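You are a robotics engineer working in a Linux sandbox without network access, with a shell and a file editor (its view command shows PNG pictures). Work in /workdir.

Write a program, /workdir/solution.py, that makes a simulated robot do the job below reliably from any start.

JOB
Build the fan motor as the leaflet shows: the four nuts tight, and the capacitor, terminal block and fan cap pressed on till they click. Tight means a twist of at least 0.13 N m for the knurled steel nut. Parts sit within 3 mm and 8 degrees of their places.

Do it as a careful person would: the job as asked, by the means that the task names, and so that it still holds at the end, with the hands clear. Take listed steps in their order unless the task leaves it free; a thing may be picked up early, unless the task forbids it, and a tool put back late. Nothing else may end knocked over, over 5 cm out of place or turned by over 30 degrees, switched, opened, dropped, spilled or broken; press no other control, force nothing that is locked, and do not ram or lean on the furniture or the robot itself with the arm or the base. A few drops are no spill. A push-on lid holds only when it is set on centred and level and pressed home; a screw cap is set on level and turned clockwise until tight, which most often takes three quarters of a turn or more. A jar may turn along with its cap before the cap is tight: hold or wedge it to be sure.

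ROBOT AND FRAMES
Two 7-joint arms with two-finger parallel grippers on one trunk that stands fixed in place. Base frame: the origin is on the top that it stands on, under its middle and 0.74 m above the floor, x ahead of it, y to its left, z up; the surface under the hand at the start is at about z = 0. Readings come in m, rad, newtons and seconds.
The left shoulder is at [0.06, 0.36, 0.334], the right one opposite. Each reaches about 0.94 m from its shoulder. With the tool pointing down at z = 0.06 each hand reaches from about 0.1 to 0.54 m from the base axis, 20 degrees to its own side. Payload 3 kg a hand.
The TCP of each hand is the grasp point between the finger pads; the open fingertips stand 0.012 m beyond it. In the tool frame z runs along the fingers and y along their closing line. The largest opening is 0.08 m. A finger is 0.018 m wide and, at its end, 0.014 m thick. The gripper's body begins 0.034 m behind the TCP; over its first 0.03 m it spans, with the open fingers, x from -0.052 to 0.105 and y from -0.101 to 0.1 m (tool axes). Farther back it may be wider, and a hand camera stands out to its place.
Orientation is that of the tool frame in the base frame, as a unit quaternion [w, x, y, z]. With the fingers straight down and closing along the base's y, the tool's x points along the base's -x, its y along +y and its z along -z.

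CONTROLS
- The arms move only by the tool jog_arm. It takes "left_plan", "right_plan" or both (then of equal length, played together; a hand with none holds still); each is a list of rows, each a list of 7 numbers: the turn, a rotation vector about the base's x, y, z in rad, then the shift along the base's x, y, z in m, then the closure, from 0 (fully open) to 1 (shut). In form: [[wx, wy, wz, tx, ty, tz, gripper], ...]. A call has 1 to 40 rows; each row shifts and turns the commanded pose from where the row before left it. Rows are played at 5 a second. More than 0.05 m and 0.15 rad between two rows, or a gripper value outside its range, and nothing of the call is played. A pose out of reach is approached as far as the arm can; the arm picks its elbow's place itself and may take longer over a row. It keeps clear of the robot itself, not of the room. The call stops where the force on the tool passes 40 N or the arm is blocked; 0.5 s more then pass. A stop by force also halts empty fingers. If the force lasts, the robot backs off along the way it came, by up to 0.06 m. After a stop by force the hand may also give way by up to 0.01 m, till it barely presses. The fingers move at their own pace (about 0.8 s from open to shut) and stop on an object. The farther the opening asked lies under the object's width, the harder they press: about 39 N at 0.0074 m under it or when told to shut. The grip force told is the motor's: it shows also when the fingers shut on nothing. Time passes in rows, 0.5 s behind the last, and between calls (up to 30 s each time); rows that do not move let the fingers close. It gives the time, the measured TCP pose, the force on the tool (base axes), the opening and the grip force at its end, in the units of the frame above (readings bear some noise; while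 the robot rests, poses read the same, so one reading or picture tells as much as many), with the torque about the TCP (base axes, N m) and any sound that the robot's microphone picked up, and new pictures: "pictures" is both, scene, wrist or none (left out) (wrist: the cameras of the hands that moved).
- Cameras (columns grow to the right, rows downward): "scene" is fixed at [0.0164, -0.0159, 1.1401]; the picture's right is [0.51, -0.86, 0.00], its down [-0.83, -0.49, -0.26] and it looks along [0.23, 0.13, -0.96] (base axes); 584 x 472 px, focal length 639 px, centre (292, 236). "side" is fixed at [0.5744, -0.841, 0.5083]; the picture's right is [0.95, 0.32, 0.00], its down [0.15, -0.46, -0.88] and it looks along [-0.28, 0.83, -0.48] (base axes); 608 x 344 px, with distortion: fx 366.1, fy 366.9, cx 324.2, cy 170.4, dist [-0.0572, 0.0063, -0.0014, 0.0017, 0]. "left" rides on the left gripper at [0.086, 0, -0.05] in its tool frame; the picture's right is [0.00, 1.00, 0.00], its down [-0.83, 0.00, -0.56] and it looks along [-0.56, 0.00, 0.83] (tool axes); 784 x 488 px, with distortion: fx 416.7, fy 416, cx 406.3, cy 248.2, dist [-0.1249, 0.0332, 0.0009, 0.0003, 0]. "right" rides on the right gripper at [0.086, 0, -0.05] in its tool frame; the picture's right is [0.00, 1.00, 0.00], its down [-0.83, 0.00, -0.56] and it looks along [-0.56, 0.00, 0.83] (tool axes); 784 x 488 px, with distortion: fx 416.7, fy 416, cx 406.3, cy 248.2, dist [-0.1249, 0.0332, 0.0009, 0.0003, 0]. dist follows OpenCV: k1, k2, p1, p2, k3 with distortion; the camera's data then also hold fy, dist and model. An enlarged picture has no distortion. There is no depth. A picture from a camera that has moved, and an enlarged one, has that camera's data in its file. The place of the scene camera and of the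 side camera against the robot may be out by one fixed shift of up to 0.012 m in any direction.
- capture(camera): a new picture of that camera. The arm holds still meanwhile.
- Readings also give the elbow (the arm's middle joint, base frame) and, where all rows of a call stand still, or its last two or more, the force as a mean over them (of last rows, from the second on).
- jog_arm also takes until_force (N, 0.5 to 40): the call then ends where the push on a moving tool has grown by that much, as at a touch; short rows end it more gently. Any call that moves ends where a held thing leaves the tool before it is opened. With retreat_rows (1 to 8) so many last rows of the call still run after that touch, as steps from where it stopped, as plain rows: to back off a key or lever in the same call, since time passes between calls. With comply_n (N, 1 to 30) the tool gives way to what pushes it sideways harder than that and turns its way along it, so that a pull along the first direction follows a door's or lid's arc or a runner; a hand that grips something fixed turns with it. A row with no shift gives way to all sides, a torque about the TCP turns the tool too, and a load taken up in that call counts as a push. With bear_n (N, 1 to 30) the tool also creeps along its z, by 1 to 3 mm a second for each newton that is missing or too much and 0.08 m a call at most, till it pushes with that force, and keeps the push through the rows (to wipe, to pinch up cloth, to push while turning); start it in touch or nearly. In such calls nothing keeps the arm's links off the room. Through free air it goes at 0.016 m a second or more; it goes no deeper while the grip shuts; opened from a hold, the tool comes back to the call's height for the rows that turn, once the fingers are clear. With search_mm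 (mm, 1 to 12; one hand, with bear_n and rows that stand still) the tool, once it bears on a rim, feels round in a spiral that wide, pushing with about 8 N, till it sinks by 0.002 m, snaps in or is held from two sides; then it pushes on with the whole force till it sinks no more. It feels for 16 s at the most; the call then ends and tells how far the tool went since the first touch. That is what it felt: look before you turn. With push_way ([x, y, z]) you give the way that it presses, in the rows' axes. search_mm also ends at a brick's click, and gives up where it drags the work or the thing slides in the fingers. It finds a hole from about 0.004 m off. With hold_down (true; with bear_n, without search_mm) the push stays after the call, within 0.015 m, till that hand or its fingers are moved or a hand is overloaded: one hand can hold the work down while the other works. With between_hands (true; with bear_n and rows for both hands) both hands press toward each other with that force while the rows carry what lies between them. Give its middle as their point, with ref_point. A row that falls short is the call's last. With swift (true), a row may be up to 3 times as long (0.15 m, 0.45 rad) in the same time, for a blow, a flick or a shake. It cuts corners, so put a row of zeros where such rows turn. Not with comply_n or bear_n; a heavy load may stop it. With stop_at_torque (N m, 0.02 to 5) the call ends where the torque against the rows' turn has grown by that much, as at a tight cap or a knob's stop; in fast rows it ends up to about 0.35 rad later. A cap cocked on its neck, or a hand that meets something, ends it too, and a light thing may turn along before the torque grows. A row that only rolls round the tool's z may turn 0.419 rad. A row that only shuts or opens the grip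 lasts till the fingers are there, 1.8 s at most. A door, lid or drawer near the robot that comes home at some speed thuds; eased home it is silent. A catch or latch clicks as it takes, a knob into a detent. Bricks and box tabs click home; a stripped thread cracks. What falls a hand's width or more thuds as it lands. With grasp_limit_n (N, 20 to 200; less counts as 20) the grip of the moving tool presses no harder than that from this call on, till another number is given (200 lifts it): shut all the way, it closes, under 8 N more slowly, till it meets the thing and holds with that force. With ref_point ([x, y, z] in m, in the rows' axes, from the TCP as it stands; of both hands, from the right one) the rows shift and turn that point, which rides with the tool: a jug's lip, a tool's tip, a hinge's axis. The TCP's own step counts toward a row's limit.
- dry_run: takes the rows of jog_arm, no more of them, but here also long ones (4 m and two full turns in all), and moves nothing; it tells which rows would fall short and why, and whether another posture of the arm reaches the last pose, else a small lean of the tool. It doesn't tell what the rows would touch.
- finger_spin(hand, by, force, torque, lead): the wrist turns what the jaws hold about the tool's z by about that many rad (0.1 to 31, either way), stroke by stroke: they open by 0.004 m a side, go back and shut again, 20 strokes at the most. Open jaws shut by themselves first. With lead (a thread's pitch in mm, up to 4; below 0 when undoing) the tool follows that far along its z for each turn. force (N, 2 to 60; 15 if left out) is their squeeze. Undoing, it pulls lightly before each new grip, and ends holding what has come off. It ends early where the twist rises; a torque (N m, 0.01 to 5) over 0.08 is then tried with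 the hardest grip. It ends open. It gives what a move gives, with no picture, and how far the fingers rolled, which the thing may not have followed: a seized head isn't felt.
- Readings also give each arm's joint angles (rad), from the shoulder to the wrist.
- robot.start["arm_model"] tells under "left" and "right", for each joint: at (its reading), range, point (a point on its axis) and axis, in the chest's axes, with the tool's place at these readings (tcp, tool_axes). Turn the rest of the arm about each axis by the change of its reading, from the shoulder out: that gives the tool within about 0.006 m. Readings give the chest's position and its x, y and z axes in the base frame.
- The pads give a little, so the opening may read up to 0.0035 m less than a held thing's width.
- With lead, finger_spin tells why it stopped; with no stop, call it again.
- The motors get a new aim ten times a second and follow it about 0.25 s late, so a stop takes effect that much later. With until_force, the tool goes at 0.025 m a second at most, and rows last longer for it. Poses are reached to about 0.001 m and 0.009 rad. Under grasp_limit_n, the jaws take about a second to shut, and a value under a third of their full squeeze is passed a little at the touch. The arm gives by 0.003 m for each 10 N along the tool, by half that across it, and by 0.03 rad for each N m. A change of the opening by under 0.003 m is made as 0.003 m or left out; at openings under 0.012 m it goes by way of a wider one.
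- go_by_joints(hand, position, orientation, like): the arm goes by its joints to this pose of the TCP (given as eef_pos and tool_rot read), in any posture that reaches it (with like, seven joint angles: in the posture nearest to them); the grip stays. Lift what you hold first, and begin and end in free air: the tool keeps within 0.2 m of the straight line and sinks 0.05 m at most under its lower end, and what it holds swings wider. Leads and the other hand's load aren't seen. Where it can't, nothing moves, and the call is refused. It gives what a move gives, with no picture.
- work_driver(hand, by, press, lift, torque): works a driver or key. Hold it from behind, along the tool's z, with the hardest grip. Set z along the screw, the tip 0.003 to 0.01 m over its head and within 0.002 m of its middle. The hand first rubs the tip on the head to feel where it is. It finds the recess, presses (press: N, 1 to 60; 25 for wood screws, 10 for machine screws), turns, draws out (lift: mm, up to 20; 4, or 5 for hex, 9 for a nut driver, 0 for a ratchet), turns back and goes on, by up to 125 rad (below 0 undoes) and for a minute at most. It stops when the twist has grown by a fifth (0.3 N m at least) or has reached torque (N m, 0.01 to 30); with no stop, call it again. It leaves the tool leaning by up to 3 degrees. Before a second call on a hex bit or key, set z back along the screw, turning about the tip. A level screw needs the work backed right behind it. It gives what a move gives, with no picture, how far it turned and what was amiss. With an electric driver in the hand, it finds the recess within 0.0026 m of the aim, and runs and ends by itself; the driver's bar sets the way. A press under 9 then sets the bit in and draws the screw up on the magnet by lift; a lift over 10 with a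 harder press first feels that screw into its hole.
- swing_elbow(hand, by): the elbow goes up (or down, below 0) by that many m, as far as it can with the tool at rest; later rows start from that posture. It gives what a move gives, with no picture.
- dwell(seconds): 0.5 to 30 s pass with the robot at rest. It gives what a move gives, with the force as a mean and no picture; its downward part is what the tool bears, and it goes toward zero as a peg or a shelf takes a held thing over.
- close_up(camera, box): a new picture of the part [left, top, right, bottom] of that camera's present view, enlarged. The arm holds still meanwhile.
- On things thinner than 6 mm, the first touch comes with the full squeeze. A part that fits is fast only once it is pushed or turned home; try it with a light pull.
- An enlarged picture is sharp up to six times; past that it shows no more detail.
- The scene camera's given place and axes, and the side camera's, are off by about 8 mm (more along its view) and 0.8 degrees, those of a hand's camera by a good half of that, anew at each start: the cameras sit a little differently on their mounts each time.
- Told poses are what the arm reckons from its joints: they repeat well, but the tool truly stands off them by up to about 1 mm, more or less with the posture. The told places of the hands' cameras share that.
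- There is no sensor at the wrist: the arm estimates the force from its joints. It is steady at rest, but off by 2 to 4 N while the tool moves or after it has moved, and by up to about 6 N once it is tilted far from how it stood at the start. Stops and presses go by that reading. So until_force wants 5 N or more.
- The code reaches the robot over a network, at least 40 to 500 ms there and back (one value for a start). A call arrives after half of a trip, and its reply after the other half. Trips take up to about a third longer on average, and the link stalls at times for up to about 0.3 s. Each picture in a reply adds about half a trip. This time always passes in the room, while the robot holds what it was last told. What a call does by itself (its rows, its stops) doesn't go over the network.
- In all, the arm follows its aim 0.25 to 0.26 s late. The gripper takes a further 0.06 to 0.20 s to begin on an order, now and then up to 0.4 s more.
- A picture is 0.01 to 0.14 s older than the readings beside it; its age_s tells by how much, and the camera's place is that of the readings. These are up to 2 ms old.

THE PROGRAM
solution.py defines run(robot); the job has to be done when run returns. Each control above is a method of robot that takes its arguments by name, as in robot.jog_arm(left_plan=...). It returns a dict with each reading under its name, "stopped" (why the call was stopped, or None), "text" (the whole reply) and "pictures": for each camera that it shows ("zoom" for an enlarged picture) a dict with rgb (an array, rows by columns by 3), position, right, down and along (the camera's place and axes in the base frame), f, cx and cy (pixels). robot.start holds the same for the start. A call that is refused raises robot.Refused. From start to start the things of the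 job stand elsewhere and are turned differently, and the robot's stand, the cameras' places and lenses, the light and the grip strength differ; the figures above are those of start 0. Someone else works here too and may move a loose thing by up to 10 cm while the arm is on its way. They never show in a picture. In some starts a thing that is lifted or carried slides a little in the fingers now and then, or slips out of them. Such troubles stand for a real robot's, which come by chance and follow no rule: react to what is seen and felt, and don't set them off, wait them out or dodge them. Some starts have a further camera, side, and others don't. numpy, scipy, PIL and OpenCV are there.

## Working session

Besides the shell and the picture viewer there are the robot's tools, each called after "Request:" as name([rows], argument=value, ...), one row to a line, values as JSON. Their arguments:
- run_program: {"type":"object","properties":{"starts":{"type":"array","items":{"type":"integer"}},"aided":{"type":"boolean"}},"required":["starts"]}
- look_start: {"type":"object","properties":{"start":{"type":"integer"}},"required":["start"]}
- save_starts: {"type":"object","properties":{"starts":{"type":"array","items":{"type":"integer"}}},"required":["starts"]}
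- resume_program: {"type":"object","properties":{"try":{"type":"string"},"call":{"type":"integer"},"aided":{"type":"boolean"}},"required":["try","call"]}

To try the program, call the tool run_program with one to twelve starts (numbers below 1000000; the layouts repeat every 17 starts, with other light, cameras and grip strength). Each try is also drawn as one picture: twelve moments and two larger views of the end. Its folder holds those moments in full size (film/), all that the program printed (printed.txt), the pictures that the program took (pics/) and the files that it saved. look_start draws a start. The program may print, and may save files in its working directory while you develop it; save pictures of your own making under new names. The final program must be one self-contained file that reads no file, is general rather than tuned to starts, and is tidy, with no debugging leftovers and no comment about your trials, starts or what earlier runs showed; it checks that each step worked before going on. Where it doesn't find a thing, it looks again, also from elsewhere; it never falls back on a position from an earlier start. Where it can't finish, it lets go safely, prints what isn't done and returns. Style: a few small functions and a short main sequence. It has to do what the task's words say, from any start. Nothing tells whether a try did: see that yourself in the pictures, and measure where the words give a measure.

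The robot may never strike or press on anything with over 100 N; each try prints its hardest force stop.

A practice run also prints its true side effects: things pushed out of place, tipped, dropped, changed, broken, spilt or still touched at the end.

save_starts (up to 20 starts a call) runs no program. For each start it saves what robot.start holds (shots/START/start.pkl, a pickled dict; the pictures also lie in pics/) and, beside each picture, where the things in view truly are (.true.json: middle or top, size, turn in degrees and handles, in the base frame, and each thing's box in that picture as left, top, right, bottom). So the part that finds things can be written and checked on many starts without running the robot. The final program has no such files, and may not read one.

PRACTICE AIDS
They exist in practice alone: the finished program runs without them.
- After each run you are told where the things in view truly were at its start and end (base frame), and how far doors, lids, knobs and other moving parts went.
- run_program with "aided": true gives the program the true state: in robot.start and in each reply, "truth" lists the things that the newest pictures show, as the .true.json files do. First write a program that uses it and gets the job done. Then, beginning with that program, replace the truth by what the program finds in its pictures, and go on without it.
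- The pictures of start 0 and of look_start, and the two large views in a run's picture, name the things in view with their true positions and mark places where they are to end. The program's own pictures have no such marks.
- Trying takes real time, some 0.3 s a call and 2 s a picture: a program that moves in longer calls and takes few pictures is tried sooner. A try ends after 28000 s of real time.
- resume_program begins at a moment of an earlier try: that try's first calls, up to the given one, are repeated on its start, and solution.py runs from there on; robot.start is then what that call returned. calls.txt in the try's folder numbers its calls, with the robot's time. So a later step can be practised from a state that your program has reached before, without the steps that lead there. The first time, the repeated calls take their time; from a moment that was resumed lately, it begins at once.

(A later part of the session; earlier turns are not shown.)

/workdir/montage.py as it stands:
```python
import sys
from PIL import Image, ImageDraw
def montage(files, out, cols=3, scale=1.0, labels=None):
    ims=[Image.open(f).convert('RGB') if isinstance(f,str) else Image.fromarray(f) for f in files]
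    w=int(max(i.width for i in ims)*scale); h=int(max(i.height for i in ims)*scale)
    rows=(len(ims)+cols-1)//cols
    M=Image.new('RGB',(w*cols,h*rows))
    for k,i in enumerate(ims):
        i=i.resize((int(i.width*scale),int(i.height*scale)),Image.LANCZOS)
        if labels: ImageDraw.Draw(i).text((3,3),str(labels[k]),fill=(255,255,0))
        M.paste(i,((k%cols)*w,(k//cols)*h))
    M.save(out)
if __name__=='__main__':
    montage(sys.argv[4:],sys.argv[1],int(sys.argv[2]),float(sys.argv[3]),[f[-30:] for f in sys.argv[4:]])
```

View /workdir/tmp/a.png

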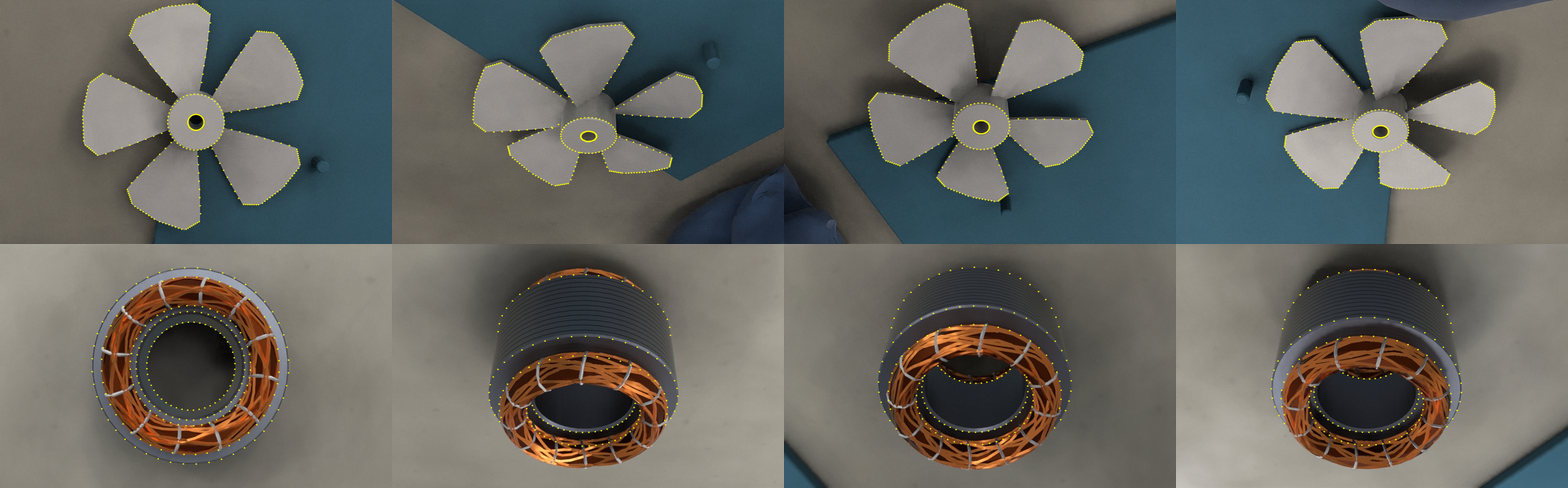

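```bash
cd /workdir && ls . src tmp && cat src/a_geo.py src/b_solid.py
```

```text
.:
ba.py
ba2.py
ba3.py
cam.py
ef.py
kin.py
lib0.py
montage.py
pics
runs
shots
solution.py
src
start0
tmp

src:
a_geo.py
b_solid.py
c_arm.py
d_see.py
e_parts.py

tmp:
FR.pkl
FR2.pkl
M.pkl
M2.pkl
a.png
b.png
c.png
fake.py
lay.py
log.pkl
m1.py
m2.py
m3.py
m4.py
m5.py
m6.py
mount9.pkl
off.py
shapes0.py
t.py
x1.py
x2.py
x3.py
"""Builds the fan motor with two arms and their hand cameras. Lengths are in mm, poses are 4 x 4 matrices."""
import itertools

import cv2
import numpy as np
from scipy.optimize import least_squares
from scipy.spatial import cKDTree
from scipy.spatial.transform import Rotation

inv = np.linalg.inv
norm = np.linalg.norm
UP = np.array([0.0, 0.0, 1.0])


class Trouble(Exception):
    """A step did not go as planned."""


# ---------------------------------------------------------------- poses

def pose(place=(0, 0, 0), turn=(0, 0, 0)):
    matrix = np.eye(4)
    matrix[:3, :3] = Rotation.from_rotvec(turn).as_matrix()
    matrix[:3, 3] = place
    return matrix


def shift(x=0.0, y=0.0, z=0.0):
    return pose((x, y, z))


def spin(x=0.0, y=0.0, z=0.0):
    return pose(turn=(x, y, z))


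def apply(matrix, points):
    return np.asarray(points) @ matrix[:3, :3].T + matrix[:3, 3]


def turn_of(matrix):
    return Rotation.from_matrix(matrix[:3, :3]).as_rotvec()


def wrap(angle):
    return (angle + np.pi) % (2 * np.pi) - np.pi


DOWN = spin(y=np.pi)

# ---------------------------------------------------------------- arm kinematics

SHOULDER = {"left": np.array([60, 360, 334.0]), "right": np.array([60, -360, 334.0])}
SENSE = {"left": np.array([-1, 1, -1, 1, -1, 1, -1]), "right": np.ones(7)}
LIMITS = np.array([[-2.86, -1.72, -2.86, 0.11, -2.86, -0.57, -3.64], [2.86, 1.72, 2.86, 3.03, 2.86, 3.12, 2.07]])
LINKS = np.array([[0, 0, 0], [0, 0, 0], [0, 0, 316], [82.5, 0, 0], [-82.5, 0, 384], [0, 0, 0], [-88, 0, 207]])


def turns(axis, angles):
    return Rotation.from_rotvec(np.outer(angles, np.eye(3)[axis])).as_matrix()


def link_frames(side, joints):
    """Origin and axes of each link for many postures; the last link is the tool."""
    angles = np.atleast_2d(joints) * SENSE[side]
    place, axes, frames = SHOULDER[side], np.eye(3), []
    for i, link in enumerate(LINKS):
        place = place + axes @ link + np.zeros((len(angles), 3))
        axes = axes @ turns(1 if i % 2 else 2, angles[:, i])
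        frames.append((place, axes))
    return frames


def limit_margin(joints):
    return np.minimum(joints - LIMITS[0], LIMITS[1] - joints).min(axis=-1)


def postures(side, tool, step=0.04):
    """All postures that reach a tool pose, sampled along the last joint."""
    q7 = np.tile(np.arange(*LIMITS[:, 6], step), 2) * SENSE[side][6]
    branch = np.repeat([1, -1], len(q7) // 2)
    wrist_axes = tool[:3, :3] @ turns(2, -q7)
    back = np.einsum("nji,nj->ni", wrist_axes, SHOULDER[side] - tool[:3, 3] + wrist_axes @ LINKS[6])
    upper, lower = np.hypot(82.5, 316), np.hypot(82.5, 384)
    with np.errstate(invalid="ignore"):
        q4 = np.arccos(((back ** 2).sum(1) - upper ** 2 - lower ** 2) / (2 * upper * lower))
        q4 += np.arctan2(82.5, 316) + np.arctan2(82.5, 384)
        across = 82.5 - 82.5 * np.cos(q4) + 316 * np.sin(q4)
        along = -384 - 82.5 * np.sin(q4) - 316 * np.cos(q4)
        q6 = np.arctan2(-back[:, 0], back[:, 2]) + branch * np.arccos(along / np.hypot(back[:, 0], back[:, 2]))
    q6 = wrap(q6 - 1.3) + 1.3
    q5 = np.arctan2(-back[:, 1] / across, (np.cos(q6) * back[:, 0] + np.sin(q6) * back[:, 2]) / across)
    tail, wrist_axes = np.c_[q4, q5, q6, q7][np.isfinite(q5)], wrist_axes[np.isfinite(q5)]
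    if not len(tail):
        return np.zeros((0, 7))
    r = wrist_axes @ turns(1, -tail[:, 2]) @ turns(2, -tail[:, 1]) @ turns(1, -tail[:, 0])
    found = [np.c_[np.arctan2(s * r[:, 1, 2], s * r[:, 0, 2]), s * np.arccos(r[:, 2, 2].clip(-1, 1)),
                   np.arctan2(s * r[:, 2, 1], -s * r[:, 2, 0]), tail] for s in (1, -1)]
    joints = np.vstack(found) * SENSE[side]
    return joints[limit_margin(joints) > 0]


def follow(side, joints, tool):
    """The postures that many postures turn into when the tool is jogged to a nearby pose."""
    for _ in range(4):
        frames = link_frames(side, joints)
        tip, axes = frames[-1]
        hinges = [turned[:, :, 1 if i % 2 else 2] * SENSE[side][i] for i, (_, turned) in enumerate(frames)]
        rates = np.stack([np.c_[np.cross(hinge, tip - place) / 300, hinge]
                          for hinge, (place, _) in zip(hinges, frames)], axis=-1)
        twist = Rotation.from_matrix(tool[:3, :3] @ axes.transpose(0, 2, 1)).as_rotvec()
        error = np.c_[(tool[:3, 3] - tip) / 300, twist]
        joints = joints + (np.linalg.pinv(rates, 1e-3) @ error[..., None])[..., 0]
    return joints, norm(error, axis=1) < 0.003


def between(start, goal, pace, turn_pace=0.12):
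    """Evenly spaced poses after start up to goal."""
    step, turn = goal[:3, 3] - start[:3, 3], turn_of(goal @ inv(start))
    count = int(max(1, np.ceil(norm(step) / pace), np.ceil(norm(turn) / turn_pace)))
    origin = shift(*-start[:3, 3]) @ start
    return [pose(start[:3, 3] + step * k / count, turn * k / count) @ origin for k in range(1, count + 1)]


# ---------------------------------------------------------------- solids

def spaced(low, high, step):
    return np.linspace(low, high, int(np.ceil((high - low) / step)) + 1)


def slab(start, way, low, high):
    """The stretch of start + t * way that lies between low and high."""
    with np.errstate(divide="ignore", invalid="ignore"):
        first, second = (low - start) / way, (high - start) / way
    return np.fmin(first, second), np.fmax(first, second)


class Box:
    def __init__(self, x, y, z):
        self.low, self.high = np.array([x, y, z], float).T

    def cloud(self, step):
        grid = np.stack(np.meshgrid(*[spaced(*ends, step) for ends in zip(self.low, self.high)]), -1).reshape(-1, 3)
        return grid[((grid == self.low) | (grid == self.high)).any(axis=1)]

    def gap(self, points):
        beyond = np.maximum(self.low - points, points - self.high)
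        return norm(np.maximum(beyond, 0), axis=-1) + np.minimum(beyond.max(axis=-1), 0)

    def hides(self, points, eye):
        enter, leave = slab(points, eye - points, self.low + 0.3, self.high - 0.3)
        return np.maximum(enter.max(axis=1), 0) < np.minimum(leave.min(axis=1), 1)


class Tube:
    def __init__(self, z, outer, inner=0.0, at=(0, 0)):
        self.z, self.outer, self.inner, self.at = z, outer, inner, np.array(at, float)

    def cloud(self, step):
        rims = [(self.outer, z) for z in spaced(*self.z, step)]
        rims += [(r, z) for r in spaced(self.inner, self.outer, step)[:-1] for z in self.z]
        return np.array([(*self.at + r * np.array([np.cos(a), np.sin(a)]), z) for r, z in rims
                         for a in spaced(0, 2 * np.pi, min(1.0, step / max(r, 1)))[1:]])

    def hides(self, points, eye):
        start, way = points[:, :2] - self.at, (eye - points)[:, :2]
        enter, leave = slab(points[:, 2], eye[2] - points[:, 2], self.z[0] + 0.3, self.z[1] - 0.3)
        square = (way ** 2).sum(axis=1) + 1e-9
        nearest = -(start * way).sum(axis=1) / square
        half = np.sqrt(np.maximum(nearest ** 2 - ((start ** 2).sum(axis=1) - (self.outer - 0.3) ** 2) / square, 0))
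        enter, leave = np.maximum(enter, nearest - half).clip(0, 1), np.minimum(leave, nearest + half).clip(0, 1)
        widest = np.maximum(*[norm(start + t[:, None] * way, axis=1) for t in (enter, leave)])
        return (enter < leave) & (widest > (self.inner + 0.3 if self.inner else -1))


def cloud_of(solids, step):
    return np.vstack([solid.cloud(step) for solid in solids])


def fingers(opening):
    """The fingers in the tool frame."""
    spans = [((-9, 9), 14.5, (2, 12)), ((-10, 10), 19, (-12, 2)), ((-10.5, 10.5), 26, (-34, -12))]
    return [Box(x, sorted([s * opening / 2, s * (opening / 2 + thick)]), z) for x, thick, z in spans for s in (1, -1)]


HAND = [Box((-22, 22), (-102, 102), (-50, -34)), Box((-32, 32), (-104, 104), (-127, -44)),
        Box((-52, -32), (-40, 40), (-90, -44)), Box((32, 105), (-24, 24), (-80, -34))]

# Balls that cover the arm: link, place in that link (of the right arm; the left one is its mirror image), radius.
BALLS = np.array(
    [(0, 0, 0, z, 62) for z in (-170, -110)] + [(0, 0, y, 0, 60) for y in (-75, 0, 75)]
    + [(1, 0, 0, z, 62) for z in (110, 180, 250)] + [(3, 0, y, 0, 58) for y in (-58, 0, 58)]
    + [(3, -82, 0, z, 58) for z in (70, 160)]
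    + [(4, 0, 50, -180, 44), (4, 0, 85, -120, 34), (4, 0, 92, -65, 36), (4, 0, 80, 0, 52), (4, 0, 5, 0, 54)]
    + [(5, -88, 0, z, 50) for z in (-32, 15, 65)]
    + [(6, 0, y, -66, 40) for y in (-72, -36, 0, 36, 72)] + [(6, 80, 0, -56, 32)]
    + [(6, 0, y, -8, 22) for y in (-42, 0, 42)], float)
TRUNK_BALLS, WRIST_BALLS, HAND_BALLS = slice(0, 5), slice(14, None), slice(21, None)


def ball_places(side, joints):
    frames = link_frames(side, joints)
    mirror = [1, SENSE[side][0], 1]
    return np.stack([frames[int(link)][0] + frames[int(link)][1] @ np.multiply(place, mirror)
                     for link, *place, _ in BALLS], axis=1)


def ball_gaps(places, radii, other_places, other_radii):
    return (norm(places[:, :, None] - other_places[:, None], axis=-1) - radii[:, None] - other_radii).min(axis=(1, 2))


def room_cloud(leaflet):
    """The robot's stand and the room, which is laid out round the leaflet; the tightest case while that is unknown."""
    x, (right, left) = (470, (90, -110)) if leaflet is None else (leaflet[0, 3], (leaflet[1, 3],) * 2)
    left, right = left + 615, right - 670
    stand = [Tube((0, 60), 58), Box((-82, 85), (-32, 32), (88, 117))]
    stand += [Tube((z, z + 100), 28, at=(-0.16 * (z - 60), 0)) for z in range(60, 800, 100)]
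    stand += [Tube((0, 140), 92, at=(x0, y0)) for x0 in (52, -5) for y0 in (360, -360)]
    walls = [Box((x + 180, x + 180), (right - 300, left), (0, 800)), Box((-400, x + 180), (left, left), (0, 800)),
             Box((-400, x - 200), (right, right), (0, 800)), Box((x - 60, x + 180), (right, left), (585, 620)),
             Box((x + 10, x + 180), (right, left), (555, 555)),
             Box((-400, x - 90), (max(left - 75, 445), left), (435, 480))]
    board = np.array([(0.72 * z, y, z) for z in spaced(0, 265, 8) for y in spaced(-222, 222, 8)])
    cloth = Box((0, 180), (-520, -240), (0, 140)).cloud(12)
    frames = [shift(x, y) for y in (-110, 90)] if leaflet is None else [leaflet]
    return np.vstack([cloud_of(stand, 10), cloud_of(walls, 25)] + [apply(f, np.vstack([board, cloth])) for f in frames])
```

```bash
cd /workdir && cat src/c_arm.py src/d_see.py
```

```text
# ---------------------------------------------------------------- moving the arms

TRAVEL_HEIGHT = 210
FULL_OPENING = 80


class Arm:
    """One arm with its gripper and its camera."""

    def __init__(self, cell, side):
        self.cell, self.side = cell, side
        self.opening, self.load = FULL_OPENING, None
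        self.take_readings(cell.robot.start)
        self.lens = cell.robot.start["pictures"][side]
        self.told_mount, self.mount_error = inv(self.tool) @ camera_pose(self.lens), np.eye(4)

    def take_readings(self, reply):
        place, turn, self.joints, self.force, gap = (np.array(reply[f"{self.side}_{name}"], float) for name in (
            "eef_pos", "tool_rot", "joint angles", "wrist_force", "finger_gap"))
        self.tool, self.gap = pose(1000 * place, Rotation.from_quat(np.roll(turn, -1)).as_rotvec()), 1000 * gap

    def command(self, control, **arguments):
        reply = getattr(self.cell.robot, control)(**arguments)
        self.take_readings(reply)
        return reply

    @property
    def other(self):
        return next(arm for arm in self.cell.arms if arm is not self)

    def jog(self, steps, **options):
        """Plays (turn, shift) steps and tells why the call was stopped, if it was."""
        rows = [[*map(float, turn), *map(float, np.divide(step, 1000)), 1 - self.opening / FULL_OPENING]
                for turn, step in steps]
        return self.command("jog_arm", **{f"{self.side}_plan": rows}, **options)["stopped"]

    def stay(self, rows=1, **options):
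        return self.jog([((0, 0, 0), (0, 0, 0))] * rows, **options)

    def slide(self, goal, pace, **options):
        """Moves straight towards a pose, pace mm a row."""
        tools = [self.tool] + between(self.tool, goal, pace)
        steps = [(turn_of(b @ inv(a)), b[:3, 3] - a[:3, 3]) for a, b in zip(tools, tools[1:])]
        for first in range(0, len(steps), 40):
            stopped = self.jog(steps[first:first + 40], **options)
            if stopped:
                return stopped
        return None

    def move(self, goal, pace=30, within=3.0):
        """Moves straight to a pose through free air, and corrects what is left over."""
        for _ in range(3):
            stopped = self.slide(goal, pace)
            if stopped:
                raise Trouble(stopped)
            if norm(self.tool[:3, 3] - goal[:3, 3]) < within:
                return
        if norm(self.tool[:3, 3] - goal[:3, 3]) > 3:
            raise Trouble(f"the {self.side} hand fell short")

    def grip(self, opening, **options):
        self.opening = float(np.clip(opening, 0, FULL_OPENING))
        self.stay(**options)

    def clearance(self, joints, obstacles, whole_hand):
        """How far postures keep from the obstacles, from the other arm and from the arm's own trunk."""
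        places, radii = ball_places(self.side, joints), BALLS[:, 4]
        moving = slice(TRUNK_BALLS.stop, None if whole_hand else HAND_BALLS.start)
        gaps = [(obstacles.query(places[:, moving], distance_upper_bound=120)[0] - radii[moving]).min(axis=1),
                (places[:, moving, 2] - radii[moving]).min(axis=1) - 6,
                ball_gaps(places, radii, ball_places(self.other.side, self.other.joints), radii) - 10,
                ball_gaps(places[:, WRIST_BALLS], radii[WRIST_BALLS], places[:, TRUNK_BALLS], radii[TRUNK_BALLS])]
        if whole_hand and self.load:
            tip, axes = link_frames(self.side, joints)[-1]
            load = tip[:, None] + apply(self.load.in_hand, self.load.shape.hull) @ axes.transpose(0, 2, 1)
            gaps += [obstacles.query(load, distance_upper_bound=60)[0].min(axis=1), load[..., 2].min(axis=1)]
        return np.min(gaps, axis=0)

    def way_is_free(self, start, goal, obstacles):
        joints = np.linspace(start, goal, int(abs(goal - start).max() / 0.06) + 3)
        tips = link_frames(self.side, joints)[-1][0]
        if tips[:, 2].min() < min(tips[0, 2], tips[-1, 2]) - 40:
            return False
        gaps = self.clearance(joints, obstacles, True)
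        return bool(gaps.min() >= min(20, gaps[0] - 2, gaps[-1] - 2))

    def route(self, goal, obstacles):
        """Postures that lead from the present one to the goal by straight lines of the joints."""
        start = self.joints
        if self.way_is_free(start, goal, obstacles):
            return [goal]
        vias = np.array([np.array([q1, q2, 0, q4, 0, np.pi - q2 - q4, 0]) * SENSE[self.side]
                         for q1 in spaced(-0.6, 1.6, 0.28) for q2, q4 in ((-0.5, 2.75), (-0.2, 2.55), (0.1, 2.25))])
        vias = np.vstack([vias + np.eye(7)[6] * q7 for q7 in (start[6], (start[6] + goal[6]) / 2, goal[6])])
        vias = vias[np.argsort(norm(vias - start, axis=1) + norm(vias - goal, axis=1))]
        vias = vias[self.clearance(vias, obstacles, True) > 20]
        firsts, lasts = [], []
        for via in vias:
            firsts += [via] * self.way_is_free(start, via, obstacles)
            lasts += [via] * self.way_is_free(via, goal, obstacles)
            if firsts and lasts and firsts[-1] is via is lasts[-1]:
                return [via, goal]
        pairs = itertools.product(firsts[:6], lasts[:6])
        return next(([*pair, goal] for pair in pairs if self.way_is_free(*pair, obstacles)), None)

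    def travel(self, route):
        """Follows a route in hops that are short enough to be taken straight."""
        for goal in route:
            start = self.joints
            for hop in np.linspace(start, goal, int(norm((goal - start) * [1, 1, 1, 1, 1, 1, 0.4]) / 1.2) + 2)[1:]:
                tip, axes = link_frames(self.side, hop)[-1]
                turn = np.roll(Rotation.from_matrix(axes[0]).as_quat(), 1)
                reply = self.command("go_by_joints", hand=self.side, position=(tip[0] / 1000).tolist(),
                                     orientation=turn.tolist(), like=hop.tolist())
                if reply["stopped"]:
                    raise Trouble(reply["stopped"])
                if abs(self.joints - hop)[[1,3,4,5,6]].max() > 0.15: print("   > POSTURE", hop, self.joints)

    def strain(self, joints):
        """Low for an upright, relaxed posture."""
        elbow = link_frames(self.side, joints)[3][0]
        return (0.5 * abs(joints[:, 2]) + 0.5 * abs(joints[:, 4]) + (660 - elbow[:, 2]) / 500
                + 4 * np.maximum(0.3 - limit_margin(joints), 0))

    def postures_for(self, path, obstacles):
        """Postures at a path's first pose from which all of it can be jogged, and their strain."""
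        first = postures(self.side, path[0], 0.02)
        if len(first):
            first = first[np.argsort(self.strain(first))[:48:2]]
            first = first[self.clearance(first, obstacles, True) > 10]
        joints, worst = first, np.zeros(len(first))
        for tool in [path[0]] + [tool for a, b in zip(path, path[1:]) for tool in between(a, b, 40, 0.3)]:
            if not len(joints):
                break
            joints, reached = follow(self.side, joints, tool)
            good = reached & (limit_margin(joints) > 0.05) & (self.clearance(joints, obstacles, False) > 8)
            first, joints, worst = first[good], joints[good], np.maximum(worst, self.strain(joints))[good]
        return first, worst

    def plans(self, choices, obstacles):
        """From (cost, path) choices, the (cost, path, posture) plans that the arm can carry out, best first."""
        found = []
        for cost, path in sorted(choices, key=lambda choice: choice[0]):
            if len(found) >= 4 and cost + 0.3 > min(plan[0] for plan in found):
                break
            first, strain = self.postures_for(path, obstacles)
            if len(first):
                costs = cost + strain + 0.1 * norm(first - self.joints, axis=1)
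                found.append((costs.min(), path, first[costs.argmin()]))
        return sorted(found, key=lambda plan: plan[0])

    def reach(self, choices):
        """Goes to the first pose of the best path that can be had, and returns that path."""
        obstacles = cKDTree(self.cell.obstacles())
        for _, path, joints in self.plans(choices, obstacles)[:8]:
            route = self.route(joints, obstacles)
            try:
                if route:
                    self.travel(route)
                    return path
            except self.cell.robot.Refused:
                continue
        raise Trouble(f"out of the {self.side} arm's reach")

    def rest(self):
        """Makes room for the other arm."""
        outward = -SENSE[self.side][0]
        choices = [(2 * (0.9 - bearing), [shift(*SHOULDER[self.side][:2]) @ spin(z=outward * bearing)
                                          @ shift(310, 0, 250) @ DOWN]) for bearing in spaced(0, 0.9, 0.15)]
        self.reach(choices)


def camera_pose(data):
    axes = np.c_[data["right"], data["down"], data["along"]]
    return pose(np.array(data["position"]) * 1000, Rotation.from_matrix(axes).as_rotvec())


# ---------------------------------------------------------------- seeing

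def ring(radius, z, at=(0, 0)):
    """Points along a level circle, each with its direction."""
    a = spaced(0, 2 * np.pi, np.clip(1.5 / radius, 0.13, 0.4))[1:]
    return np.c_[at[0] + radius * np.cos(a), at[1] + radius * np.sin(a), z + 0 * a, -np.sin(a), np.cos(a), 0 * a]


def line(start, end):
    way = np.subtract(end, start)
    share = np.linspace(0.1, 0.9, int(np.clip(norm(way) / 1.5, 3, 14)))[:, None]
    return np.c_[start + share * way, 0 * share + way / norm(way)]


def polygon(corners):
    return np.vstack([line(a, b) for a, b in zip(corners, np.roll(corners, -1, axis=0))])


def rectangle(x, y, z):
    return polygon([(x[0], y[0], z), (x[1], y[0], z), (x[1], y[1], z), (x[0], y[1], z)])


def carried(matrix, edges):
    return np.c_[apply(matrix, edges[:, :3]), edges[:, 3:] @ matrix[:3, :3].T]


class Shape:
    """A thing's solids, its sharp edges, and the round solids whose outlines show."""

    def __init__(self, solids, edges, barrels=(), sweep=()):
        self.solids, self.edges, self.barrels = solids, np.vstack(edges), barrels
        self.cloud, self.hull = cloud_of([*solids, *sweep], 4), cloud_of([*solids, *sweep], 25)
        self.height = self.cloud[:, 2].max()
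        self.middle = np.array([0, 0, self.height / 2])
        self.radius = norm(self.cloud - self.middle, axis=1).max()

    def edges_from(self, eye):
        edges = [self.edges]
        for barrel in self.barrels:
            way = eye[:2] - barrel.at
            for side in (1, -1) * int(norm(way) > 1.5 * barrel.outer):
                a = np.arctan2(way[1], way[0]) + side * np.arccos(barrel.outer / norm(way))
                edges.append(line(*[(*barrel.at + barrel.outer * np.array([np.cos(a), np.sin(a)]), z) for z in barrel.z]))
        edges = np.vstack(edges)
        return edges[~hidden(self.solids, edges[:, :3], eye)]


def hidden(solids, points, eye):
    return np.any([solid.hides(points, eye) for solid in solids], axis=0)


class Picture:
    """An undistorted picture; screens are the (pose, solids) of what may stand in the way."""

    def __init__(self, data, arm, screens):
        self.rgb = cv2.GaussianBlur(data["rgb"].astype(np.float32), (0, 0), 0.7)
        self.focal, self.centre = data["f"], np.array([data["cx"], data["cy"]])
        self.size = np.array(self.rgb.shape[1::-1])
        self.told, self.arm, self.screens = camera_pose(data), arm, screens

    @property
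    def camera(self):
        return self.told @ self.arm.mount_error

    def project(self, in_camera):
        return in_camera[:, :2] / in_camera[:, 2:] * self.focal + self.centre

    def pixels(self, points):
        return self.project(apply(inv(self.camera), np.atleast_2d(points)))

    def shows(self, pixels, border=3):
        return ((pixels > border) & (pixels < self.size - 1 - border)).all(axis=-1)

    def place(self, pixel, z):
        """The point at height z that a pixel shows."""
        eye, way = self.camera[:3, 3], self.camera[:3, :3] @ [*(pixel - self.centre) / self.focal, 1]
        return eye + way * (z - eye[2]) / way[2]

    def unscreened(self, points, shape):
        eye = self.camera[:3, 3]
        free = np.ones(len(points), bool)
        for frame, solids in self.screens:
            if solids is not shape.solids:
                free &= ~hidden(solids, apply(inv(frame), points), apply(inv(frame), eye))
        return free

    def outline(self, shape, frame):
        """The visible edge points of a shape, their pixels and the edges' normals there."""
        edges = shape.edges_from(apply(inv(frame), self.camera[:3, 3]))
        placed = carried(frame, edges)
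        pixels = self.pixels(placed[:, :3])
        along = self.pixels(placed[:, :3] + 0.1 * placed[:, 3:]) - pixels
        normals = along[:, ::-1] * [1, -1] / (norm(along, axis=1, keepdims=True) + 1e-9)
        keep = self.unscreened(placed[:, :3], shape)
        return edges[keep, :3], pixels[keep], normals[keep]

    def sample(self, pixels):
        pixels = pixels.astype(np.float32)
        return cv2.remap(self.rgb, pixels[..., 0], pixels[..., 1], cv2.INTER_CUBIC, borderMode=cv2.BORDER_REPLICATE)

    def nearest_edges(self, pixels, normals, reach):
        """For each pixel the best edge within reach along its normal, and how far to trust that."""
        offsets = spaced(-np.ceil(reach) - 1, np.ceil(reach) + 1, 0.5)
        across = pixels[:, None] + offsets[:, None] * normals[:, None]
        profile = sum(self.sample(across + k * (normals[:, ::-1] * [1, -1])[:, None]) for k in (-1.5, 0, 1.5)) / 3
        slope = norm(profile[:, 2:] - profile[:, :-2], axis=2)
        peaks = (slope[:, 1:-1] >= slope[:, 2:]) & (slope[:, 1:-1] > slope[:, :-2])
        merit = peaks * np.sqrt(slope[:, 1:-1]) * np.exp(-0.5 * (offsets[2:-2] / (0.6 * reach)) ** 2)
        best = merit.argmax(axis=1)
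        before, peak, after = (slope[np.arange(len(best)), best + k] for k in range(3))
        offset = offsets[best + 2] + 0.25 * (before - after) / np.minimum(before - 2 * peak + after, -1e-6)
        trust = (merit.max(axis=1) > 0) * self.shows(pixels) * np.clip((peak - 2) / 8, 0, 1)
        return pixels + normals * np.where(trust > 0, offset, 0)[:, None], trust


def fit(shape, frame, pictures, doubt, reaches=(8, 5, 3, 2, 2), mount_doubt=None):
    """The pose at which a shape's edges lie best on those in the pictures, and the share of them that were found.

    doubt tells how far the given pose may be out along and about its own axes (mm, rad). With mount_doubt, the
    camera's mount is corrected too.
    """
    arm, middle = pictures[0].arm, shift(*shape.middle)
    scale, mount = np.r_[doubt, mount_doubt or ()], arm.mount_error

    def moved(x):
        x = x * scale
        return frame @ middle @ pose(x[:3], x[3:6]) @ inv(middle), mount @ pose(x[6:9], x[9:]) if mount_doubt else mount

    def misses(x, matches):
        placed, error = moved(x)
        return np.concatenate([((picture.project(apply(inv(picture.told @ error) @ placed, points)) - found) * normals)
                               .sum(axis=1) for picture, points, normals, found, _ in matches])

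    x = np.zeros(len(scale))
    for reach in reaches:
        placed, arm.mount_error = moved(x)
        outlines = [(picture, *picture.outline(shape, placed)) for picture in pictures]
        matches = [(picture, points, normals, *picture.nearest_edges(pixels, normals, reach))
                   for picture, points, pixels, normals in outlines if len(points)]
        if not matches:
            return frame, 0.0
        trust = np.concatenate([match[-1] for match in matches])
        miss = misses(x, matches)
        rates = np.stack([misses(x + step, matches) - miss for step in np.eye(len(x)) * 1e-3], axis=1) / 1e-3
        step = np.zeros(len(x))
        for _ in range(5):
            weight = trust / (1 + ((miss + rates @ step) / (0.3 * reach)) ** 2) / reach ** 2
            step = -np.linalg.solve(rates.T * weight @ rates + np.eye(len(x)), rates.T @ (weight * miss) + x)
        x = x + step
    placed, arm.mount_error = moved(x)
    return placed, float(np.mean(trust * (abs(misses(x, matches)) < 1.5)))
```

```bash
cd /workdir && cat src/e_parts.py tmp/shapes0.py tmp/x3.py tmp/off.py tmp/lay.py
```

```text
# ---------------------------------------------------------------- the parts

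def rings(*sizes, at=(0, 0)):
    return np.vstack([ring(radius, z, at) for radius, z in sizes])


def repeated(edges, count):
    return np.vstack([carried(spin(z=2 * np.pi * k / count), edges) for k in range(count)])


def base_shape():
    studs = [Tube((12, 79), 2.5, at=stud) for stud in STUDS]
    solids = [Box((-89.6, 89.6), (-51.7, 51.7), (0, 11)), Tube((12, 32), 32.7, 29.1, AXIS),
              Tube((12, 22), 14.6, 11.8, AXIS), Tube((12, 23.6), 15.9, 13.6, SOCKET),
              Box((48, 76), (-36, -20), (12, 14.8)), Box((53.3, 70.7), (-30.8, -25.2), (15, 22))]
    edges = [rectangle((-89.6, 89.6), (-51.7, 51.7), 10.9), rectangle((-58, -12), (-48.9, -39.9), 12.2),
             rectangle((48, 76), (-36, -20), 14.8), rectangle((53.3, 70.7), (-30.8, -25.2), 22),
             rings((15.9, 23.6), (13.6, 23.6), at=SOCKET),
             rings((14.55, 21.9), (11.85, 21.9), (5.05, 16.8), (32.7, 31.9), (29.1, 31.9), at=AXIS)]
    return Shape(solids + studs + [Tube((79, 82), 1.5, at=stud) for stud in STUDS], edges, studs)


def shield_shape():
    ends = [(48.08, 0), (0, 48.08), (-48.08, 0), (0, -48.08)]
    solids = [Tube((0, 11), 15, 5.4), Tube((11, 17), 14.9, 11.6), Box((-42, 42), (-5, 5), (0, 5)),
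              Box((-5, 5), (-42, 42), (0, 5))] + [Tube((0, 5), 7.3, 3.3, end) for end in ends]
    arm = [line((14, 7.5, 5), (42, 4.9, 5)), line((14, -7.5, 5), (42, -4.9, 5)), rings((7.3, 4.9), (3.4, 4.9), at=ends[0])]
    return Shape(solids, [repeated(np.vstack(arm), 4), rings((14.8, 17), (11.8, 17), (5.4, 9.7))])


def fan_shape():
    corners = [(11, -3.8, 5.5), (37.8, -15.9, 4), (43.8, -11.4, 5), (45.3, 0, 7), (43.8, 11.4, 9), (37.8, 15.9, 10),
               (11, 3.8, 8.5)]
    blade = np.vstack([line(a, b) for a, b in zip(corners, corners[1:])])
    hub = Tube((0, 16), 11, 3.1)
    return Shape([hub], [repeated(blade, 5), rings((10.9, 15.9), (3.1, 16), (10.9, 0.1), (3.1, 0))], [hub],
                 sweep=[Tube((3, 11), 45, 11)])


def block_shape():
    x, y = (-13.2, 13.2), (-7.4, 7.4)
    edges = [rectangle(x, y, z) for z in (0, 9, 19.8)] + [line((a, b, 0), (a, b, 20)) for a in x for b in y]
    edges += [ring(2.4, 20, (a, 0)) for a in (-8, 0, 8)] + [rectangle((-9.2, 9.2), (-3.3, 3.3), 0)]
    return Shape([Box(x, y, (0, 19.9))], edges)


def turned_shape(barrels, sizes, others=()):
    return Shape([*barrels, *others], [rings(*sizes)], barrels)


AXIS, SOCKET, HEADER = (-35, 0), (62, 24), (62, -28)
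STUDS = [(AXIS[0] + x, y) for x in (-34, 34) for y in (-34, 34)]
SHAPES = {
    "base": base_shape(), "shield": shield_shape(), "fan": fan_shape(), "block": block_shape(),
    "bearing": turned_shape([Tube((0, 7), 11, 4.3)], [(r, z) for r in (6.2, 9.4, 10.6) for z in (0, 7)]),
    "stator": turned_shape([Tube((9.5, 36.5), 29, 15.9)],
                           [(28.9, 36.3), (15.9, 36.3), (28.9, 9.7), (15.9, 9.7), (25.5, 40.5), (17.2, 40.5)],
                           [Tube((0, 9.5), 24, 18.5), Tube((36.5, 46), 24, 18.5)]),
    "rotor": turned_shape([Tube((14.2, 38.7), 14.7), Tube((42, 78.9), 3.9), Tube((78.9, 102), 3), Tube((0, 11), 3.9)],
                          [(13.4, 41.75), (14.7, 38.7), (14.7, 14.2), (3.8, 78.9), (2.05, 103), (13.4, 11)],
                          [Tube((11, 41.75), 13.4), Tube((102, 103), 2)]),
    "sleeve": turned_shape([Tube((0.6, 55.4), 6, 2.8)], [(6, 55.3), (2.75, 54.9), (6, 0.7), (2.75, 1.1)],
                           [Tube((0, 56), 5, 3.8)]),
    "nut": turned_shape([Tube((4.3, 12.6), 9, 3)], [(8.5, 13), (3, 12.8), (8.9, 4.3), (6, 0), (3, 0.2)],
                        [Tube((0, 13), 6, 3.2)]),
    "cap": turned_shape([Tube((0, 12), 8)], [(8, 11.9), (6, 14), (8, 0.3), (3.1, 0)], [Tube((12, 14), 6)]),
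    "capacitor": turned_shape([Tube((1, 45), 12.5)], [(12.5, 25.5), (12.5, 35.5), (12.2, 0.7), (11.8, 46), (11, 48.6)],
                              [Tube((0, 49), 11)]),
}


MOTOR_AXIS = shift(-35, 0)
STUDS = [(-35 + x, y) for x in (-34, 34) for y in (-34, 34)]
BASE = Shape([Box((-89.6, 89.6), (-51.7, 51.7), (0, 11)), Tube((12, 32), 33, 29, (-35, 0)), Tube((12, 22), 15, 11.5, (-35, 0)),
              Tube((12, 24), 16, 13.3, (62, 24)), Box((48, 76), (-36, -20), (12, 15)), Box((53, 71), (-31, -25), (15, 22))]
             + [Tube((12, 82), 2.6, at=stud) for stud in STUDS],
             [rectangle((-89.6, 89.6), (-51.7, 51.7), 10.9), rectangle((-58, -12), (-48.9, -39.9), 12.2),
              rectangle((48, 76), (-36, -20), 14.8), rectangle((53.3, 70.7), (-30.8, -25.2), 22),
              ring(15.9, 23.6, (62, 24)), ring(13.6, 23.6, (62, 24)), ring(14.55, 21.9, (-35, 0)), ring(11.85, 21.9, (-35, 0)),
              ring(5.05, 16.8, (-35, 0)), ring(32.7, 31.9, (-35, 0)), ring(29.1, 31.9, (-35, 0))],
             [Tube((20, 78), 2.5, at=stud) for stud in STUDS])
def rough(r,h): return Shape([Tube((0,h),r)],[ring(r,h)])
SHAPES=dict(base=BASE,bearing=rough(11,7),stator=rough(29,46),rotor=Shape([Tube((0,103),4),Tube((10,50),15)],[ring(3,103)]),sleeve=rough(6,56),shield=rough(56,17),fan=rough(45,16),nut=rough(9,13),capacitor=rough(27,25),block=rough(17,20),cap=rough(8,15))
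class Part:
    def __init__(self, kind, frame): self.kind, self.shape, self.frame = kind, SHAPES[kind], frame
    @property
    def middle(self): return apply(self.frame, self.shape.middle)

class Spy:
    def __init__(s,robot): s.robot=robot; s.start=robot.start; s.Refused=robot.Refused; s.n=0; s.time=0; s.verbose=False
    def __getattr__(s,name):
        def call(**k):
            s.n+=1
            try: r=getattr(s.robot,name)(**k)
            except s.Refused as e: print('   > REFUSED',s.n,name,e); raise
            s.time=r.get('time_s',s.time)
            for l in r['text'].split('\n'):
                if l and name!='close_up' and not l.startswith(('time_s','left_','right_','chest','stops so','left joints allow','right joints allow','pictures','head','hardest')): print('   >',s.n,name,l[:400])
            return r
        return call
class Cell:
    def __init__(self, robot):
        self.robot = Spy(robot)
        self.arms = [Arm(self, side) for side in ("left", "right")]
        self.parts, self.room = [], room_cloud(None)
    def obstacles(self, but=None):
        return np.vstack([self.room]+[apply(p.frame,p.shape.cloud) for p in self.parts if p is not but])

def zoom(arm, centre, radius):
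    lens = arm.lens
    seen = apply(inv(arm.tool @ arm.told_mount @ arm.mount_error), centre)
    corners = seen + [[-1.6 * radius, -radius, 0], [1.6 * radius, radius, 0]]
    matrix = np.array([[lens["f"], 0, lens["cx"]], [0, lens["fy"], lens["cy"]], [0, 0, 1]])
    corners[:, :2] = np.clip(corners[:, :2] / seen[2], -1.2, 1.2) * seen[2]
    pixels = cv2.projectPoints(corners, np.zeros(3), np.zeros(3), matrix, np.array(lens["dist"]))[0].reshape(2, 2)
    size = np.array(lens["rgb"].shape[1::-1])
    half = np.clip((pixels[1] - pixels[0]) / 2, size / 12, size / 2)
    middle = np.clip(pixels.mean(axis=0), half, size - half)
    box = [int(v) for v in (*middle - half, *middle + half)]
    data = arm.cell.robot.close_up(camera=arm.side, box=box)["pictures"]["zoom"]
    arm.tool = camera_pose(data) @ inv(arm.told_mount)
    p = Picture(data, arm, [(arm.tool, fingers(arm.gap))]); p.data = data; p.tool=arm.tool; p.gap=arm.gap
    return p

def view_pose(arm, centre, yaw, pitch, distance):
    turned = spin(z=yaw) @ spin(y=pitch) @ DOWN
    return shift(*centre - apply(turned @ arm.told_mount, [0, 0, distance])) @ turned

def go_home(cell):
    plans = {}
    for arm in cell.arms:
        step = (np.array([350, SHOULDER[arm.side][1], 250]) - arm.tool[:3, 3]) / 1000
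        plans[f"{arm.side}_plan"] = [[0, 0, 0, *map(float, step / 12), 0]] * 12
    r=cell.robot.jog_arm(**plans)
    for arm in cell.arms: arm.take_readings(r)

def truth_parts(cell):
    for t in cell.robot.start['truth']:
        k=t['name'].split()[-1]
        if k in SHAPES:
            c=np.array(t['centre'])*1000
            cell.parts.append(Part(k,shift(c[0],c[1],c[2]-SHAPES[k].height/2)@spin(z=np.radians(t['yaw']))))
np.set_printoptions(precision=3,suppress=True,linewidth=160)
import pickle,time
def run(robot):
    cell=Cell(robot); truth_parts(cell); go_home(cell)
    base=cell.parts[0]; log=[]
    cell.room=np.vstack([cell.room,Box((-60,660),(-700,690),(115,115)).cloud(20)])
    def view(arm,c,yaw,pitch,d,r,tag,aside=0):
        c=np.array(c,float); az=np.arctan2(*(c-SHOULDER[arm.side])[1::-1]); m=SENSE[arm.side][0]
        ch=[(2*abs(dy)+abs(dp)*3+abs(dd)/60+abs(da)/40,[view_pose(arm,c,az+m*(yaw+dy),pitch+dp,d+dd)@shift(y=m*(aside+da))]) for dy in (0,-.4,.4) for dp in (0,.15,-.15,.3,-.3) for dd in (0,30,-30) for da in (0,-50,50,-100,100)]
        t=time.time(); t0=cell.robot.time
        try: arm.reach(ch)
        except Trouble as e: print(tag,c,e); return
        t1=time.time(); p=zoom(arm,c,r); log.append(dict(tag=tag,side=arm.side,data=p.data,tool=p.tool,gap=p.gap,frame=base.frame))
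    for arm in cell.arms[::-1]:
        arm.other.rest(); m=-SENSE[arm.side][0]
        for P in ((430,60),(430,400),(200,440),(190,110)): view(arm,(P[0],m*P[1],0),0,0.6,350,999,'survey')
        for yaw,pitch,d,a in ((0,0.6,240,100),(0,0.6,240,-100),(-0.9,0,260,0),(1.1,0,260,0),(3.0,0,250,0)): view(arm,base.middle-[0,0,15],yaw,pitch,d,80,'base',a)
    pickle.dump(log,open('log.pkl','wb'))
import sys,pickle,types,numpy as np,cv2
sys.path.insert(0,'/workdir'); sys.path.insert(0,'/workdir/tmp')
from montage import montage
np.set_printoptions(precision=2,suppress=True,linewidth=170)
def load(files):
    S=types.ModuleType('S'); exec(compile(''.join(open('/workdir/'+f).read() for f in files),'S','exec'),S.__dict__); return S
def pictures(S,log):
    arms={h:types.SimpleNamespace(side=h,mount_error=np.eye(4)) for h in ('left','right')}; out=[]
    for l in log:
        p=S.Picture(l['data'],arms[l['side']],[(l['tool'],S.fingers(l['gap']))]); p.log=l; p.raw=l['data']['rgb']; p.tag=l['tag']; out.append(p)
    return arms,out
def draw(p,pix,s=1,col=(255,255,0),im=None):
    if im is None: im=cv2.resize(p.raw,None,fx=s,fy=s,interpolation=cv2.INTER_CUBIC) if s!=1 else p.raw.copy()
    for u in (pix+0.5)*s-0.5:
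        if abs(u).max()<5000: cv2.circle(im,tuple((u*16).astype(int)),14,col,-1,cv2.LINE_AA,4)
    return im
def vec(S,M): return np.r_[M[:3,3],S.turn_of(M)*1000]
import json,glob,numpy as np
def layout(s):
    T={}
    for f in glob.glob(f'shots/{s}/**/*.true.json',recursive=True):
        d=json.load(open(f)); d=d if isinstance(d,list) else d.get('things',d)
        for t in d:
            c=tuple(np.round(np.array(t.get('centre',t.get('top')))*1000).astype(int))
            T.setdefault(t['name'],{})[c]=t
    return T
if __name__=='__main__':
  for s in range(17):
    T=layout(s)
    print(s,'; '.join(k.split()[-1]+' '+' '.join('%d,%d,%d'%c for c in v) for k,v in T.items()))
```

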